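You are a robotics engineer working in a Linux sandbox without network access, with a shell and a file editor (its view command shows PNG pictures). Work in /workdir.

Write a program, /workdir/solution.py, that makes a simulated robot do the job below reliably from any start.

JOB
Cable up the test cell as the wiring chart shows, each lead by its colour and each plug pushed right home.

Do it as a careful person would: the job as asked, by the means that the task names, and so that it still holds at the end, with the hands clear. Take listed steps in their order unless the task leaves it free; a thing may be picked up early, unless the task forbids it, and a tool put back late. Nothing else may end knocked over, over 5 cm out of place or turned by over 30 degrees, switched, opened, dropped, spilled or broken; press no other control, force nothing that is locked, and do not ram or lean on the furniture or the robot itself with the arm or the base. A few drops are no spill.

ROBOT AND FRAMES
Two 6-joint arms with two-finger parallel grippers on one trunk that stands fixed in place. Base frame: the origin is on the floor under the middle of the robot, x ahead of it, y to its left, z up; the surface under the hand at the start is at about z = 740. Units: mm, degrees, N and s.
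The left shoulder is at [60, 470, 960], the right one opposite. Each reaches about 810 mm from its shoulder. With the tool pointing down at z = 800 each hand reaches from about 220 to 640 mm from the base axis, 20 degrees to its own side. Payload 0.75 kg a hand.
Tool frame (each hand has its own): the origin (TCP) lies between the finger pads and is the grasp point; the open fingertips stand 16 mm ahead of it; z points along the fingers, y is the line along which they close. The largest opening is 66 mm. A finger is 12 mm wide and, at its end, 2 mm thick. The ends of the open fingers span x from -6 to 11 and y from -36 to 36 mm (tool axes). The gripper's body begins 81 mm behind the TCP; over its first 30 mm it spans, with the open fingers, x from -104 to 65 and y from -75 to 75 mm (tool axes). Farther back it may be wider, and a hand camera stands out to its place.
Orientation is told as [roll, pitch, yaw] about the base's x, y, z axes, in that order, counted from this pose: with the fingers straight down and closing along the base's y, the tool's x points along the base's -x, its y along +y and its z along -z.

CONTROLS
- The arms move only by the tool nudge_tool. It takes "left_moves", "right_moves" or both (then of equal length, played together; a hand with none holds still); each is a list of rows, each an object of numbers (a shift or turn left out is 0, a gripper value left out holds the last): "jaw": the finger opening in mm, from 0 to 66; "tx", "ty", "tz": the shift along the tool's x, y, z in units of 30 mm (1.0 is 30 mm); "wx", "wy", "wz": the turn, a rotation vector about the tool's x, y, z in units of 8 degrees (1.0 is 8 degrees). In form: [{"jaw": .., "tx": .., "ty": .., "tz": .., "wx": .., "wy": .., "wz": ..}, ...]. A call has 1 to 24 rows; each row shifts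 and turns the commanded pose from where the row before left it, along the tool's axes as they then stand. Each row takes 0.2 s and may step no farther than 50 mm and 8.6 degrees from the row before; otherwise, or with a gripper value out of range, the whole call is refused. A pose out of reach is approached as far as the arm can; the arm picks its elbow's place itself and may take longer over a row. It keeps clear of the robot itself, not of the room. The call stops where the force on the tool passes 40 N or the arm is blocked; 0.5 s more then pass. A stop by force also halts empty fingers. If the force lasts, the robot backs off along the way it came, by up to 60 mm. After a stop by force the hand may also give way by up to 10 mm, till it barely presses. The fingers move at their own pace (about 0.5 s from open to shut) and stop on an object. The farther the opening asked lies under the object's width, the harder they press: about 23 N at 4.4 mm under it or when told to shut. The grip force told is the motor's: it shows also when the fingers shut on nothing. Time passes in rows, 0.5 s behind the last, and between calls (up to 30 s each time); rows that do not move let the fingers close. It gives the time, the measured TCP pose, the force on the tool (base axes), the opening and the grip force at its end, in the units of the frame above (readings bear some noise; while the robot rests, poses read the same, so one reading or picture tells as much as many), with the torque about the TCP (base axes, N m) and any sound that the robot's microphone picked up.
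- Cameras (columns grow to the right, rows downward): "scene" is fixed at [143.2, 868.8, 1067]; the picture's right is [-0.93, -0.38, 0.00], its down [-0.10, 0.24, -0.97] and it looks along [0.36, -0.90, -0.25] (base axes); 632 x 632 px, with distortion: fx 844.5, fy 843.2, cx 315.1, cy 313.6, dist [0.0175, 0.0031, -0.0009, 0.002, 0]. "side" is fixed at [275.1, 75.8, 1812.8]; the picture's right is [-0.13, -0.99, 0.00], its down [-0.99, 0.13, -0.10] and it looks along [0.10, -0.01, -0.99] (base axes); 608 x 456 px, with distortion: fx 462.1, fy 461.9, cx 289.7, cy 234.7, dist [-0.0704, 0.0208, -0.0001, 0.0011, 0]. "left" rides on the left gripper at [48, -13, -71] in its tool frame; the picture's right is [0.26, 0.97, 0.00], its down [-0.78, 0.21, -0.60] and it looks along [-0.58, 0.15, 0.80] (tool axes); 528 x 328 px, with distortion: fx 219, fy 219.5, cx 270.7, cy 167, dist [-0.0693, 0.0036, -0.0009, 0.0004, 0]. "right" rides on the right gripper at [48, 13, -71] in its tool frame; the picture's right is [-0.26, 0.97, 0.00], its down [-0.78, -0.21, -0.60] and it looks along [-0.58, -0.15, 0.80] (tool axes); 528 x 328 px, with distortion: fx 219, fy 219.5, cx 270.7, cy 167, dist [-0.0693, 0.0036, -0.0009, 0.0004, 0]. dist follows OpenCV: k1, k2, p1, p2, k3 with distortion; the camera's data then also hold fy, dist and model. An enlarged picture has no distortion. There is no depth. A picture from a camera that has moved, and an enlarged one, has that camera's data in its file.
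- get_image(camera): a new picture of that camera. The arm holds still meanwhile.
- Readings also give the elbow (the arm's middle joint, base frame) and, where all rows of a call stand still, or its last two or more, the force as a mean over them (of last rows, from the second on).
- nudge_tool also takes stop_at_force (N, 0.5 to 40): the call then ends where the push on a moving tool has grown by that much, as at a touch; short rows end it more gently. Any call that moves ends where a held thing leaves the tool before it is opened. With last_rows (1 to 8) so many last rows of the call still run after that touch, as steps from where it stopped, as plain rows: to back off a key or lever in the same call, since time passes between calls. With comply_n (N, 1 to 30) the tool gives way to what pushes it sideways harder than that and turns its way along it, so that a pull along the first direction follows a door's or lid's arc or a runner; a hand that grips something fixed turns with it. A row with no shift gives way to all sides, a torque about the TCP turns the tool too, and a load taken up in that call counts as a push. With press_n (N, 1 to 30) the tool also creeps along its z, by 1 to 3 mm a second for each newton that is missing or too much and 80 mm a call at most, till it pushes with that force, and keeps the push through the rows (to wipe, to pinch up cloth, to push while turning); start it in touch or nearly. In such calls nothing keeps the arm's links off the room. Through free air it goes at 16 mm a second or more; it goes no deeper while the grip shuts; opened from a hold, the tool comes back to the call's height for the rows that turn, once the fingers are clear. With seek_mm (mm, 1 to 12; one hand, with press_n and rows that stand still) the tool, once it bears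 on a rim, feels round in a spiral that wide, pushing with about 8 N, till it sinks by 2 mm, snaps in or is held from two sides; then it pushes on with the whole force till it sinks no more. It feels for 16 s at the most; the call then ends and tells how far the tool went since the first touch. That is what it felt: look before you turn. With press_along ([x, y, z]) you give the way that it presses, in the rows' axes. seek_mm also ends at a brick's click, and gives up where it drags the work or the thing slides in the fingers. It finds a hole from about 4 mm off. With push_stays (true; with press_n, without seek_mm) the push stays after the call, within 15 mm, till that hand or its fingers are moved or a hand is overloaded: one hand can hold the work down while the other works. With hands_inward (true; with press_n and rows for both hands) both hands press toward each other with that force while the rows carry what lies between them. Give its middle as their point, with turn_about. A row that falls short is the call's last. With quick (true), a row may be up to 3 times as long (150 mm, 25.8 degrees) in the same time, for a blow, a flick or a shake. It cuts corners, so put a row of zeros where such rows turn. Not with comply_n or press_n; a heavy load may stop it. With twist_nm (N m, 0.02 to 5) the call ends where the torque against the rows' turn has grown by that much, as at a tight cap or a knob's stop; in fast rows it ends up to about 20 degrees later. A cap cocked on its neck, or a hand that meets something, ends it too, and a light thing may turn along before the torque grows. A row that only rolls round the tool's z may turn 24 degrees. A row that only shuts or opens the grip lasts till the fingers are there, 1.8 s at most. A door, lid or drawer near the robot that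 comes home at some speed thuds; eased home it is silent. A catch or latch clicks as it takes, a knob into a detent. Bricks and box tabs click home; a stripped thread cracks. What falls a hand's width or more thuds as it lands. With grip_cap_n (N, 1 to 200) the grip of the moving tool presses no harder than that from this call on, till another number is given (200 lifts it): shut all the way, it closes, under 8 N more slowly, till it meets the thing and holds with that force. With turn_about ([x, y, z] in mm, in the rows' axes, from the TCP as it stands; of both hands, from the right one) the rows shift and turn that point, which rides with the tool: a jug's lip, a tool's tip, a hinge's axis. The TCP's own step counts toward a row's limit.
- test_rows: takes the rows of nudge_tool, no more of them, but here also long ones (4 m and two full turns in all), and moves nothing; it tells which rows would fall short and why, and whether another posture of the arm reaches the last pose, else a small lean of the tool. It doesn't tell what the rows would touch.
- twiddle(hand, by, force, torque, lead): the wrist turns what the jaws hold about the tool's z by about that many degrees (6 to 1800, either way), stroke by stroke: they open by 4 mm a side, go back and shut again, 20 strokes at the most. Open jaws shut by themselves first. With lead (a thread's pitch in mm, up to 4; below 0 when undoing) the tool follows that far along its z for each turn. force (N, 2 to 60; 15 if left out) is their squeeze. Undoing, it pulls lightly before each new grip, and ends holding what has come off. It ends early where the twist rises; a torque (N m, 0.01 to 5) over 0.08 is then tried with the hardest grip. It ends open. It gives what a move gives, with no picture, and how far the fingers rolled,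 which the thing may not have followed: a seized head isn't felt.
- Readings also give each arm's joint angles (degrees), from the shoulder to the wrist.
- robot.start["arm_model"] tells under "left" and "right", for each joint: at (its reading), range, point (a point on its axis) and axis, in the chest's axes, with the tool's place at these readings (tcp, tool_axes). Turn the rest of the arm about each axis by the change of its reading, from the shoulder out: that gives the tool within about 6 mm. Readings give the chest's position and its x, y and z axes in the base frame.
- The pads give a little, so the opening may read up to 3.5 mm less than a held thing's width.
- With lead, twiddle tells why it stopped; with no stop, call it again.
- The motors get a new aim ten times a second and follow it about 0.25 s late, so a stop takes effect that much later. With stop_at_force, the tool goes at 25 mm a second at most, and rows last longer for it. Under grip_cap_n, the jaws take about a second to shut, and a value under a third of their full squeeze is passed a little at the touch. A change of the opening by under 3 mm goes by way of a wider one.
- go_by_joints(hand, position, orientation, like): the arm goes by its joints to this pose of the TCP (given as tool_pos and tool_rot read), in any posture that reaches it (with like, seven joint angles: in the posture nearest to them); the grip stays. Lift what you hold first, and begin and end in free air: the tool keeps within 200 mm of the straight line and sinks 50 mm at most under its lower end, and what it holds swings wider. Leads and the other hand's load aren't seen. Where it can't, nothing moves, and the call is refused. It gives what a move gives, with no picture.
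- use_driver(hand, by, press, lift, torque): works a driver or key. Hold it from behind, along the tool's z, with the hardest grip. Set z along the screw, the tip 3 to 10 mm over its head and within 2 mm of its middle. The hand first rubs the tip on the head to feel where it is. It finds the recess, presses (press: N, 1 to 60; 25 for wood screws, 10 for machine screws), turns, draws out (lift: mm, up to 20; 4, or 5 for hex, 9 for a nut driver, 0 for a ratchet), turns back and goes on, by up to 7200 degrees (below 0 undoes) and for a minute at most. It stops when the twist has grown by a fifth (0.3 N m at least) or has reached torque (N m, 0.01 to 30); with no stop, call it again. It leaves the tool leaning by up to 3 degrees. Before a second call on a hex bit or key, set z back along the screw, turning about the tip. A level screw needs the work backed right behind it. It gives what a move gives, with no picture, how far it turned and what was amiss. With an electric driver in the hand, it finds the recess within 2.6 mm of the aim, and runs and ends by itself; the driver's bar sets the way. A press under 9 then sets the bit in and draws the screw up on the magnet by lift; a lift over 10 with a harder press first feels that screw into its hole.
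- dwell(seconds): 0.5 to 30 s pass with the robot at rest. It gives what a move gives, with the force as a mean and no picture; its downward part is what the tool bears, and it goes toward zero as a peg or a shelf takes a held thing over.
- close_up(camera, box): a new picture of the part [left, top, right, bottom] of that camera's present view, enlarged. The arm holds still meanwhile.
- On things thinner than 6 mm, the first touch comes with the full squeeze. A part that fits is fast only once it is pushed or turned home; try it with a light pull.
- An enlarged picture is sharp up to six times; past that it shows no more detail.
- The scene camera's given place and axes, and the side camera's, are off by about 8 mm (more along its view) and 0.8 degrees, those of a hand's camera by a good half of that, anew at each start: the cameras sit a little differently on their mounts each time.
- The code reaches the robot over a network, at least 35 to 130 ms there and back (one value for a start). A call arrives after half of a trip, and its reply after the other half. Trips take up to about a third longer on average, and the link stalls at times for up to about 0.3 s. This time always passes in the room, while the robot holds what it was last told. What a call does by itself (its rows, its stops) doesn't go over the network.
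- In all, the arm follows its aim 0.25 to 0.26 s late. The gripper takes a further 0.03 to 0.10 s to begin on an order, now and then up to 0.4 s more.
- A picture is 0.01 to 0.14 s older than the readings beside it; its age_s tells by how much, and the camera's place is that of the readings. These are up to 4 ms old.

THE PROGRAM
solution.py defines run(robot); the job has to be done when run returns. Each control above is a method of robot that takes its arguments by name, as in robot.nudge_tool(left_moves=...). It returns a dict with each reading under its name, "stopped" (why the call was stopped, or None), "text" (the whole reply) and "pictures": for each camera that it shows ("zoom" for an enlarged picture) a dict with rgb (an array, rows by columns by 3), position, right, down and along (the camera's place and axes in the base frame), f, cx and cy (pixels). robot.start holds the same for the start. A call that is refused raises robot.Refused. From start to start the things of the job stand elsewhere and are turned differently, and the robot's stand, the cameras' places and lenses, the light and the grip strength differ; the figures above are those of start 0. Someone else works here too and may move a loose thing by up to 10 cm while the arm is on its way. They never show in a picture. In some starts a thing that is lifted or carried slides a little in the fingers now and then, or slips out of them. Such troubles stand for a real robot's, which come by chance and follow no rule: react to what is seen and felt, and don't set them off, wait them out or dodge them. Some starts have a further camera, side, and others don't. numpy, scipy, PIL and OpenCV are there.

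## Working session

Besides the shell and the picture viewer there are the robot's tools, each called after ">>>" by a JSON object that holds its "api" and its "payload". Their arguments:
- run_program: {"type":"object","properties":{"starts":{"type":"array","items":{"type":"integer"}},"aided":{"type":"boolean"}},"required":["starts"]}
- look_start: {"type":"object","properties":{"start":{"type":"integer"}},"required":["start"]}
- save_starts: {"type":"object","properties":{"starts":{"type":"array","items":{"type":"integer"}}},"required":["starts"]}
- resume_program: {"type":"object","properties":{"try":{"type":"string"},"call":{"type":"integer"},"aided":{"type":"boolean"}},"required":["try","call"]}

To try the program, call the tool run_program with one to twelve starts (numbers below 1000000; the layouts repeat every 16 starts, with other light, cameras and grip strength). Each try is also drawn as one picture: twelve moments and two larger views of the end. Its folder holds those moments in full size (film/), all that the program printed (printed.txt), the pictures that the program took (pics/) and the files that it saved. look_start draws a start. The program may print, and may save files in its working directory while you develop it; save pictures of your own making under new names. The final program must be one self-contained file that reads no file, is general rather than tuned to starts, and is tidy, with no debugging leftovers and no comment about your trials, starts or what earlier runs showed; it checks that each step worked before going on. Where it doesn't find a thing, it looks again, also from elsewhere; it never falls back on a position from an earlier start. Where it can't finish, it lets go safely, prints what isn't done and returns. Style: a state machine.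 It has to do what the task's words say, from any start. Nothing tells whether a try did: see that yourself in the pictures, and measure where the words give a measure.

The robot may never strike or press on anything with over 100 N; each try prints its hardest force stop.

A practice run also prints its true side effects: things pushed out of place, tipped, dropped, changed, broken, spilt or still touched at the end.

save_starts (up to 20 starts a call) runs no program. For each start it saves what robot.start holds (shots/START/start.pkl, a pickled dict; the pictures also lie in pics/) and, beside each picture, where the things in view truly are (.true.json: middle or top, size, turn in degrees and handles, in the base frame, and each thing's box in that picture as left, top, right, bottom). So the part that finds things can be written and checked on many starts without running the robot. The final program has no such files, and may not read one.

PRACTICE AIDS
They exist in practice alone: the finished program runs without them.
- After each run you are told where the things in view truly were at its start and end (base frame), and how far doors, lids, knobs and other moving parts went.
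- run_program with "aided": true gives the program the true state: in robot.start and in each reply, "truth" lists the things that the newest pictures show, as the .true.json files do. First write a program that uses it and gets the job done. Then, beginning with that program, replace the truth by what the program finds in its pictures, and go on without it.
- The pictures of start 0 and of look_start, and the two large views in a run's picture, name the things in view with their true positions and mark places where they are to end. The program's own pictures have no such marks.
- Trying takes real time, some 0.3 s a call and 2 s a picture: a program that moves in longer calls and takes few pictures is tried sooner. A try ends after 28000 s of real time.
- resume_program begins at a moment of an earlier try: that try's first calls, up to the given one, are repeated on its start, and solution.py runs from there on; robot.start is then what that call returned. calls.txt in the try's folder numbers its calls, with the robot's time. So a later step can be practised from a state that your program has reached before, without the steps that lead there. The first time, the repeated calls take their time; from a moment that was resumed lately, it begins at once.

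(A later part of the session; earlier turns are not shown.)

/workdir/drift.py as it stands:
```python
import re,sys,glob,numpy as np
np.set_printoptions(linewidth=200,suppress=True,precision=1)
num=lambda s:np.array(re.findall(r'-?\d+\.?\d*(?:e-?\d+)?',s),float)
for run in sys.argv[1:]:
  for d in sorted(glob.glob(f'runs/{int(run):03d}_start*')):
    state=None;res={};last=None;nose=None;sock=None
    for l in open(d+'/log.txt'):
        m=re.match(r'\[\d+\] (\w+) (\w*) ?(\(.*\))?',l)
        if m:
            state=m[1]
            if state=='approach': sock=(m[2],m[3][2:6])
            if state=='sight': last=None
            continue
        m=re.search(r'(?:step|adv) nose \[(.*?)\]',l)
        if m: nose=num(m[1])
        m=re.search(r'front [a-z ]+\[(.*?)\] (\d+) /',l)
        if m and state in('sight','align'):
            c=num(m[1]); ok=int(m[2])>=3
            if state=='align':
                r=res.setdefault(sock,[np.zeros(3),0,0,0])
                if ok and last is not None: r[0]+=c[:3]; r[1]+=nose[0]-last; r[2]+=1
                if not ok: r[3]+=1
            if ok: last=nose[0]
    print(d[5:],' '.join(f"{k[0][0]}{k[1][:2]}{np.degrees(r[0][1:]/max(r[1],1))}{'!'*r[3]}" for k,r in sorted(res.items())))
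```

>>> {"api": "run_program", "payload": {"starts": [9,11,13,16,18,20,21,23]}}

```text
start 9: the program ran to its end; ended at 527 s after 387 calls; force stops 0; side effects: none; picture: runs/025_start9/film.png
truly, at the start (base frame, mm): red lead middle [378.0, 314.0, 743.0]; red plug middle [471.0, 402.0, 747.0], turned -66.0 degrees; red plug middle [526.0, 339.0, 747.0], turned -66.0 degrees; green lead middle [314.0, 139.0, 743.0]; green plug middle [445.0, 169.0, 747.0], turned -97.0 degrees; green plug middle [444.0, 79.0, 747.0], turned -98.0 degrees; white lead middle [333.0, -135.0, 744.0]; white plug middle [439.0, -49.0, 746.0], turned -66.0 degrees; white plug middle [477.0, -131.0, 746.0], turned -67.0 degrees; yellow lead middle [265.0, -277.0, 743.0]; yellow plug middle [395.0, -232.0, 747.0], turned -96.0 degrees; yellow plug middle [399.0, -332.0, 746.0], turned -92.0 degrees
truly, at the end (base frame, mm): red lead middle [424.0, 190.0, 757.0]; red plug middle [565.0, 327.0, 780.0], turned -98.0 degrees; red plug middle [522.0, 24.0, 779.0], turned -98.0 degrees; green lead middle [411.0, 152.0, 755.0]; green plug middle [547.0, 198.0, 780.0], turned -98.0 degrees; green plug middle [530.0, 79.0, 780.0], turned -98.0 degrees; white lead middle [370.0, -118.0, 756.0]; white plug middle [506.0, -89.0, 780.0], turned -98.0 degrees; white plug middle [489.0, -203.0, 780.0], turned -99.0 degrees; yellow lead middle [379.0, -195.0, 756.0]; yellow plug middle [514.0, -35.0, 780.0], turned -98.0 degrees; yellow plug middle [465.0, -378.0, 780.0], turned -98.0 degrees
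[103] white lead: the plug slipped out
[387] SUMMARY home 8 picks 9 pushes 8 calls 387 real 802 cpu 32

start 11: the program ran to its end; ended at 550 s after 397 calls; force stops 0; side effects: none; picture: runs/025_start11/film.png
truly, at the start (base frame, mm): red lead middle [350.0, 305.0, 743.0]; red plug middle [480.0, 357.0, 747.0], turned -87.0 degrees; red plug middle [485.0, 267.0, 747.0], turned -87.0 degrees; green lead middle [337.0, 92.0, 743.0]; green plug middle [436.0, 191.0, 747.0], turned -64.0 degrees; green plug middle [476.0, 110.0, 747.0], turned -64.0 degrees; white lead middle [287.0, -168.0, 743.0]; white plug middle [387.0, -70.0, 746.0], turned -65.0 degrees; white plug middle [425.0, -151.0, 746.0], turned -65.0 degrees; yellow lead middle [287.0, -258.0, 745.0]; yellow plug middle [424.0, -284.0, 746.0], turned -122.0 degrees; yellow plug middle [380.0, -364.0, 746.0], turned -119.0 degrees
truly, at the end (base frame, mm): red lead middle [423.0, 191.0, 758.0]; red plug middle [565.0, 326.0, 780.0], turned -98.0 degrees; red plug middle [522.0, 25.0, 779.0], turned -99.0 degrees; green lead middle [408.0, 144.0, 755.0]; green plug middle [546.0, 198.0, 780.0], turned -97.0 degrees; green plug middle [530.0, 79.0, 780.0], turned -98.0 degrees; white lead middle [371.0, -119.0, 755.0]; white plug middle [506.0, -89.0, 780.0], turned -98.0 degrees; white plug middle [490.0, -203.0, 780.0], turned -98.0 degrees; yellow lead middle [378.0, -189.0, 759.0]; yellow plug middle [514.0, -35.0, 780.0], turned -98.0 degrees; yellow plug middle [465.0, -378.0, 780.0], turned -98.0 degrees
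[397] SUMMARY home 8 picks 8 pushes 9 calls 397 real 791 cpu 35

start 13: the program ran to its end; ended at 523 s after 371 calls; force stops 0; side effects: none; picture: runs/025_start13/film.png
truly, at the start (base frame, mm): red lead middle [315.0, 361.0, 743.0]; red plug middle [452.0, 333.0, 747.0], turned -120.0 degrees; red plug middle [407.0, 255.0, 747.0], turned -120.0 degrees; green lead middle [374.0, 116.0, 743.0]; green plug middle [511.0, 145.0, 747.0], turned -97.0 degrees; green plug middle [500.0, 55.0, 747.0], turned -97.0 degrees; white lead middle [334.0, -111.0, 743.0]; white plug middle [471.0, -136.0, 746.0], turned -119.0 degrees; white plug middle [428.0, -215.0, 746.0], turned -119.0 degrees; yellow lead middle [272.0, -307.0, 743.0]; yellow plug middle [407.0, -266.0, 746.0], turned -91.0 degrees; yellow plug middle [404.0, -356.0, 746.0], turned -91.0 degrees
truly, at the end (base frame, mm): red lead middle [420.0, 186.0, 757.0]; red plug middle [565.0, 326.0, 780.0], turned -98.0 degrees; red plug middle [522.0, 24.0, 780.0], turned -98.0 degrees; green lead middle [424.0, 179.0, 756.0]; green plug middle [547.0, 198.0, 780.0], turned -98.0 degrees; green plug middle [530.0, 79.0, 780.0], turned -98.0 degrees; white lead middle [371.0, -121.0, 755.0]; white plug middle [506.0, -89.0, 780.0], turned -98.0 degrees; white plug middle [489.0, -203.0, 780.0], turned -98.0 degrees; yellow lead middle [378.0, -188.0, 759.0]; yellow plug middle [514.0, -35.0, 780.0], turned -98.0 degrees; yellow plug middle [464.0, -378.0, 780.0], turned -99.0 degrees
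[371] SUMMARY home 8 picks 8 pushes 8 calls 371 real 776 cpu 32

start 16: the program ran to its end; ended at 502 s after 382 calls; force stops 0; side effects: none; picture: runs/025_start16/film.png
truly, at the start (base frame, mm): red lead middle [357.0, 366.0, 743.0]; red plug middle [487.0, 315.0, 747.0], turned -130.0 degrees; red plug middle [429.0, 246.0, 747.0], turned -130.0 degrees; green lead middle [361.0, 183.0, 743.0]; green plug middle [500.0, 170.0, 747.0], turned -114.0 degrees; green plug middle [464.0, 88.0, 747.0], turned -114.0 degrees; white lead middle [326.0, -5.0, 743.0]; white plug middle [466.0, 1.0, 746.0], turned -106.0 degrees; white plug middle [441.0, -86.0, 746.0], turned -106.0 degrees; yellow lead middle [278.0, -182.0, 743.0]; yellow plug middle [410.0, -228.0, 746.0], turned -128.0 degrees; yellow plug middle [355.0, -299.0, 746.0], turned -128.0 degrees
truly, at the end (base frame, mm): red lead middle [424.0, 192.0, 760.0]; red plug middle [565.0, 326.0, 780.0], turned -97.0 degrees; red plug middle [521.0, 25.0, 780.0], turned -98.0 degrees; green lead middle [407.0, 147.0, 756.0]; green plug middle [547.0, 198.0, 780.0], turned -98.0 degrees; green plug middle [530.0, 79.0, 780.0], turned -98.0 degrees; white lead middle [369.0, -117.0, 755.0]; white plug middle [506.0, -90.0, 780.0], turned -97.0 degrees; white plug middle [489.0, -203.0, 780.0], turned -98.0 degrees; yellow lead middle [379.0, -195.0, 758.0]; yellow plug middle [514.0, -35.0, 780.0], turned -98.0 degrees; yellow plug middle [465.0, -378.0, 780.0], turned -99.0 degrees
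[382] SUMMARY home 8 picks 8 pushes 8 calls 382 real 795 cpu 35

start 18: the program ran to its end; ended at 830 s after 581 calls; force stops 0; side effects: none; picture: runs/025_start18/film.png
truly, at the start (base frame, mm): red lead middle [362.0, 233.0, 743.0]; red plug middle [465.0, 329.0, 747.0], turned -66.0 degrees; red plug middle [502.0, 247.0, 747.0], turned -66.0 degrees; green lead middle [315.0, 130.0, 745.0]; green plug middle [454.0, 146.0, 748.0], turned -100.0 degrees; green plug middle [438.0, 62.0, 748.0], turned -100.0 degrees; white lead middle [320.0, 13.0, 744.0]; white plug middle [457.0, -16.0, 746.0], turned -120.0 degrees; white plug middle [412.0, -94.0, 746.0], turned -120.0 degrees; yellow lead middle [298.0, -165.0, 743.0]; yellow plug middle [439.0, -171.0, 746.0], turned -111.0 degrees; yellow plug middle [407.0, -255.0, 746.0], turned -111.0 degrees
truly, at the end (base frame, mm): red lead middle [431.0, 192.0, 754.0]; red plug middle [565.0, 326.0, 780.0], turned -98.0 degrees; red plug middle [522.0, 24.0, 781.0], turned -97.0 degrees; green lead middle [418.0, 107.0, 757.0]; green plug middle [547.0, 197.0, 780.0], turned -97.0 degrees; green plug middle [530.0, 79.0, 781.0], turned -97.0 degrees; white lead middle [424.0, -74.0, 765.0]; white plug middle [506.0, -89.0, 780.0], turned -97.0 degrees; white plug middle [490.0, -202.0, 780.0], turned -99.0 degrees; yellow lead middle [408.0, -153.0, 762.0]; yellow plug middle [514.0, -34.0, 779.0], turned -100.0 degrees; yellow plug middle [464.0, -377.0, 780.0], turned -102.0 degrees
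[274] green lead: the plug is not where it was seen
[331] green lead: the plug is not where it was seen
[378] green lead: the fingers shut to 3 mm, not on the plug alone
[437] green lead: the plug slipped out
[455] green lead: the fingers shut to 16 mm, not on the plug alone
[518] white lead: the plug is not right home
[581] SUMMARY home 8 picks 15 pushes 13 calls 581 real 1276 cpu 55

start 20: the program ran to its end; ended at 631 s after 423 calls; force stops 0; side effects: none; picture: runs/025_start20/film.png
truly, at the start (base frame, mm): red lead middle [359.0, 254.0, 743.0]; red plug middle [497.0, 281.0, 747.0], turned -98.0 degrees; red plug middle [484.0, 192.0, 747.0], turned -98.0 degrees; green lead middle [261.0, 32.0, 744.0]; green plug middle [385.0, 99.0, 747.0], turned -80.0 degrees; green plug middle [395.0, 10.0, 748.0], turned -76.0 degrees; white lead middle [337.0, -119.0, 744.0]; white plug middle [463.0, -59.0, 746.0], turned -83.0 degrees; white plug middle [473.0, -148.0, 746.0], turned -85.0 degrees; yellow lead middle [289.0, -207.0, 744.0]; yellow plug middle [429.0, -193.0, 746.0], turned -102.0 degrees; yellow plug middle [410.0, -282.0, 746.0], turned -104.0 degrees
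truly, at the end (base frame, mm): red lead middle [426.0, 193.0, 756.0]; red plug middle [566.0, 326.0, 780.0], turned -98.0 degrees; red plug middle [522.0, 24.0, 780.0], turned -96.0 degrees; green lead middle [447.0, 66.0, 787.0]; green plug middle [545.0, 197.0, 780.0], turned -95.0 degrees; green plug middle [530.0, 78.0, 779.0], turned -96.0 degrees; white lead middle [382.0, -133.0, 755.0]; white plug middle [505.0, -89.0, 780.0], turned -98.0 degrees; white plug middle [489.0, -203.0, 779.0], turned -97.0 degrees; yellow lead middle [391.0, -168.0, 754.0]; yellow plug middle [514.0, -35.0, 779.0], turned -99.0 degrees; yellow plug middle [465.0, -378.0, 780.0], turned -99.0 degrees
[146] white lead: the plug sits askew in the fingers
[357] white lead: the plug is not where it was seen
[423] SUMMARY home 8 picks 10 pushes 8 calls 423 real 978 cpu 37

start 21: the program ran to its end; ended at 533 s after 390 calls; force stops 0; side effects: none; picture: runs/025_start21/film.png
truly, at the start (base frame, mm): red lead middle [344.0, 225.0, 744.0]; red plug middle [457.0, 300.0, 747.0], turned -80.0 degrees; red plug middle [486.0, 213.0, 747.0], turned -72.0 degrees; green lead middle [298.0, 186.0, 743.0]; green plug middle [432.0, 163.0, 748.0], turned -116.0 degrees; green plug middle [397.0, 80.0, 747.0], turned -117.0 degrees; white lead middle [281.0, -59.0, 743.0]; white plug middle [398.0, 18.0, 746.0], turned -76.0 degrees; white plug middle [421.0, -69.0, 746.0], turned -76.0 degrees; yellow lead middle [306.0, -239.0, 743.0]; yellow plug middle [439.0, -285.0, 746.0], turned -128.0 degrees; yellow plug middle [384.0, -356.0, 746.0], turned -128.0 degrees
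truly, at the end (base frame, mm): red lead middle [425.0, 191.0, 755.0]; red plug middle [566.0, 326.0, 780.0], turned -98.0 degrees; red plug middle [522.0, 24.0, 780.0], turned -98.0 degrees; green lead middle [408.0, 151.0, 757.0]; green plug middle [547.0, 197.0, 780.0], turned -97.0 degrees; green plug middle [530.0, 79.0, 780.0], turned -98.0 degrees; white lead middle [369.0, -126.0, 755.0]; white plug middle [506.0, -89.0, 780.0], turned -98.0 degrees; white plug middle [490.0, -203.0, 780.0], turned -98.0 degrees; yellow lead middle [378.0, -188.0, 759.0]; yellow plug middle [514.0, -35.0, 779.0], turned -98.0 degrees; yellow plug middle [465.0, -378.0, 780.0], turned -98.0 degrees
[286] green lead: the plug is not where it was seen
[390] SUMMARY home 8 picks 9 pushes 8 calls 390 real 776 cpu 40

start 23: the program ran to its end; ended at 557 s after 379 calls; force stops 0; side effects: none; picture: runs/025_start23/film.png
truly, at the start (base frame, mm): red lead middle [363.0, 340.0, 743.0]; red plug middle [503.0, 329.0, 747.0], turned -113.0 degrees; red plug middle [467.0, 246.0, 747.0], turned -113.0 degrees; green lead middle [340.0, 102.0, 743.0]; green plug middle [452.0, 186.0, 747.0], turned -72.0 degrees; green plug middle [480.0, 100.0, 747.0], turned -72.0 degrees; white lead middle [290.0, -119.0, 743.0]; white plug middle [432.0, -114.0, 746.0], turned -108.0 degrees; white plug middle [405.0, -199.0, 747.0], turned -109.0 degrees; yellow lead middle [266.0, -209.0, 744.0]; yellow plug middle [398.0, -256.0, 746.0], turned -128.0 degrees; yellow plug middle [343.0, -327.0, 746.0], turned -128.0 degrees
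truly, at the end (base frame, mm): red lead middle [426.0, 194.0, 758.0]; red plug middle [565.0, 326.0, 780.0], turned -98.0 degrees; red plug middle [522.0, 24.0, 780.0], turned -98.0 degrees; green lead middle [408.0, 141.0, 756.0]; green plug middle [547.0, 198.0, 780.0], turned -98.0 degrees; green plug middle [530.0, 79.0, 780.0], turned -98.0 degrees; white lead middle [400.0, -183.0, 772.0]; white plug middle [506.0, -89.0, 779.0], turned -98.0 degrees; white plug middle [490.0, -203.0, 780.0], turned -98.0 degrees; yellow lead middle [382.0, -216.0, 761.0]; yellow plug middle [514.0, -35.0, 780.0], turned -98.0 degrees; yellow plug middle [465.0, -378.0, 780.0], turned -98.0 degrees
[134] white lead: the plug is not where it was seen
[379] SUMMARY home 8 picks 9 pushes 8 calls 379 real 858 cpu 38
```

View /workdir/runs/025_start18/film.png

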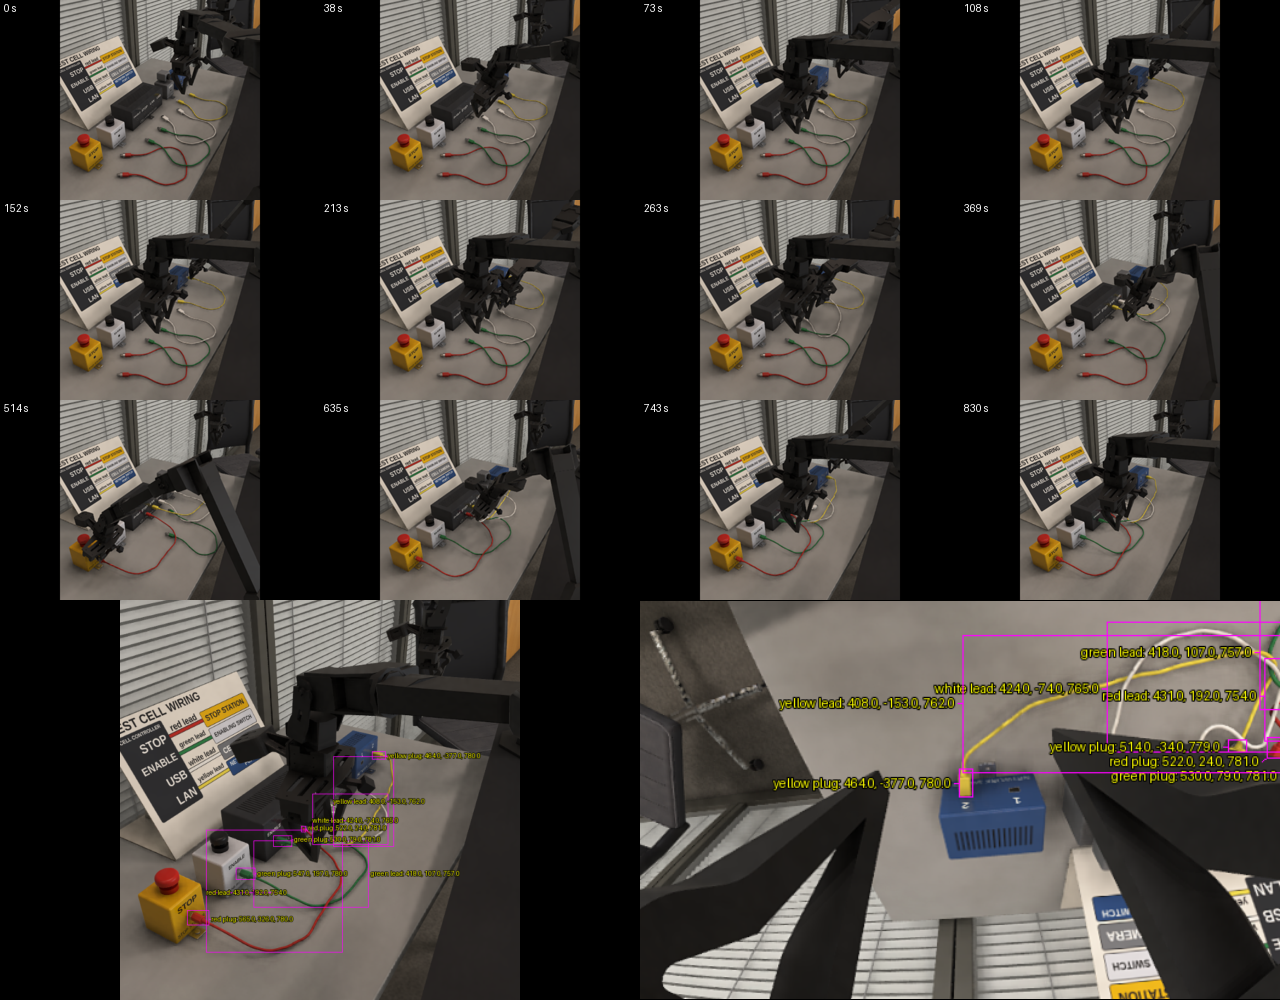

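View /workdir/runs/025_start20/film.png

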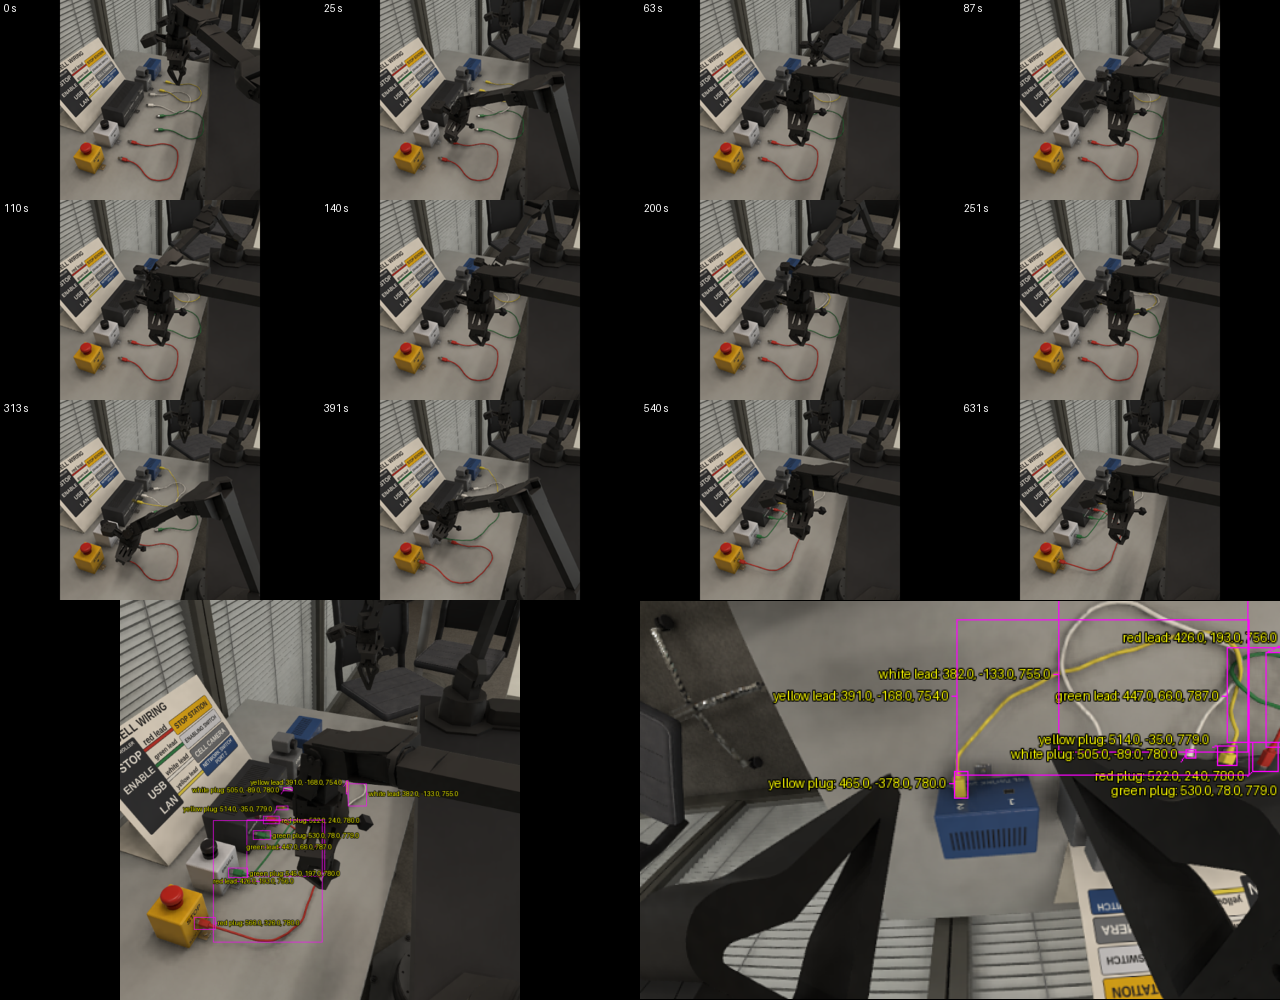

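```bash
cd /workdir; python3 drift.py 25; for s in 18 20; do grep -E "^\[[0-9]+\] (approach|withdraw|release|put_down|let_go|hand_over)|lead: " runs/025_start$s/log.txt | cut -c1-80 | paste -sd' ' | sed 's/t=[0-9.]*//g'; done
```

```text
025_start11 gco[-1.5  0.3] gen[-0.4  1.6] rco[-0.2  0.5] rst[-0.2  1.3] wce[-0.1  0. ] wco[-0.4 -0.3] yco[0.  0.4] yne[0.3 0. ]
025_start13 gco[-0.6  0.7] gen[-0.7  1.1] rco[-0.5  0.5] rst[-0.5  1.6] wce[-0.2  0.1] wco[ 0.  -0.2] yco[-0.3 -0.1] yne[ 0.1 -0.4]!
025_start16 gco[-0.3  0.9] gen[-0.2  0.5] rco[-0.5  0.7]! rst[-0.5  1.1] wce[-0.4  0.1] wco[0.7 0.9] yco[ 0.9 -0.4]! yne[0. 0.]!!
025_start18 gco[-0.1 -0.6] gen[-0.3  0.1] rco[0. 0.]!! rst[0. 0.]!! wce[0.7 0.8] wco[-0.1  0.5] yco[0.3 0.1] yne[0.5 0.5]!!!!
025_start20 gco[0. 0.]!! gen[ 0.4 -0.6]! rco[-0.6  0.7]! rst[0. 0.]!! wce[0.1 0.7] wco[ 0.4 -0.1] yco[-0.1 -0.1] yne[0.8 0.7]
025_start21 gco[-0.4  0. ] gen[ 0.4 -0.3] rco[-0.1 -0.7] rst[0.  0.1]! wce[ 0.4 -0.8] wco[-0.1  0.9] yco[0.1 0.2] yne[0.2 0.1]
025_start23 gco[-0.4 -0. ] gen[0.7 0.1] rco[ 0.1 -0.3] rst[ 0.  -0.4] wce[ 0.5 -0.2] wco[0.8 0.1]! yco[1.2 0.9]! yne[0. 0.]!!
025_start9 gco[-0.1  0.3] gen[ 0.2 -0.4] rco[-0.6  0.4] rst[-0.8  0.2] wce[ 0.9 -0.1] wco[0.3 0.6] yco[0.1 0.4] yne[ 0.5 -0.3]!
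[59] approach yellow ('network switch', '2')  [84] withdraw yellow   [102] withdraw yellow   [119] withdraw yellow   [136] withdraw yellow   [159] release yellow   [163] approach white ('cell camera', 'USB')  [196] release white   [200] approach white ('controller', 'USB')  [232] release white   [234] approach yellow ('controller', 'LAN')  [268] release yellow   [272] approach green ('controller', 'ENABLE')  green lead: the plug is not where it was seen [294] approach red ('controller', 'STOP')  [325] release red   [329] approach green ('enabling switch', 'ENABLE')  green lead: the plug is not where it was seen [335] approach red ('stop station', 'STOP')  [367] release red   [369] approach green ('enabling switch', 'ENABLE')  green lead: the fingers shut to 3 mm, not on the plug alone [378] let_go green   [385] approach green ('enabling switch', 'ENABLE')  [417] release green   [423] approach green ('controller', 'ENABLE')  green lead: the plug slipped out [437] let_go green   [440] approach green ('controller', 'ENABLE')  green lead: the fingers shut to 16 mm, not on the plug alone [455] let_go green   [459] approach green ('controller', 'ENABLE')  [493] release green   white lead: the plug is not right home [520] approach white ('controller', 'USB')  [570] release white  
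[58] approach white ('controller', 'USB')  [91] release white   [95] approach yellow ('controller', 'LAN')  [130] release yellow   [134] approach white ('cell camera', 'USB')  white lead: the plug sits askew in the fingers [146] put_down white   [148] let_go white   [152] approach yellow ('network switch', '2')  [191] release yellow   [195] approach red ('stop station', 'STOP')  [227] release red   [231] approach green ('enabling switch', 'ENABLE')  [267] release green   [271] approach green ('controller', 'ENABLE')  [309] release green   [311] approach red ('controller', 'STOP')  [350] release red   [355] approach white ('cell camera', 'USB')  white lead: the plug is not where it was seen [359] approach white ('cell camera', 'USB')  [391] release white  
```

```bash
cd /workdir; ls; wc -l p_*.py dbg.py; cat mk.sh; cat tr.sh
```

```text
_res.py
an1.py
an2.py
an3.py
an4.py
an5.py
an6.py
ba.py
base.py
cal1.py
cmap.py
dbg.py
dev.py
drift.py
exp1.py
exp2.py
exp_lib.py
faces1.py
faces2.py
faces3.py
faces4.py
faces5.py
faces6.py
faceviews.pkl
find1.py
fing1.py
fing2.py
fing3.py
fmodels.pkl
fposes.pkl
lag2.py
lag3.py
lagdata.pkl
layouts.pkl
mk.sh
mont.py
order1.py
p_cell.py
p_face.py
p_geom.py
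p_hand.py
p_hand_024.py
p_hand_old.py
p_job.py
p_job_020.py
p_job_023.py
p_job_024.py
p_job_old.py
p_plug.py
p_plug_old.py
pics
plugs1.py
pr1.py
pr2.py
pr_lib.py
probe.py
probe_a.py
probe_lib.py
pushes.py
q1.py
q2.py
reach1.py
reach2.py
reach3.py
reach4.py
res.py
runs
shots
showp.py
solution.py
start0
stiff1.py
stiff2.py
t1.py
t2.py
t3.py
tips1.py
tr.sh
v
z1.py
    54 p_cell.py
   173 p_face.py
   131 p_geom.py
   297 p_hand.py
   283 p_hand_024.py
   180 p_hand_old.py
   572 p_job.py
   430 p_job_020.py
   560 p_job_023.py
   572 p_job_024.py
   355 p_job_old.py
   271 p_plug.py
   148 p_plug_old.py
   109 dbg.py
  4135 total
cat p_geom.py p_face.py p_plug.py p_cell.py p_hand.py "$@" > solution.py
# usage: tr.sh RUN  -> troubles and withdraws per start
for d in runs/$(printf %03d $1)_start*; do echo "== $d"; grep -E "lead: |withdraw|Not done|SUMMARY|Traceback|Error" $d/log.txt | cut -c1-150 | uniq -c | head -${2:-30}; done
```

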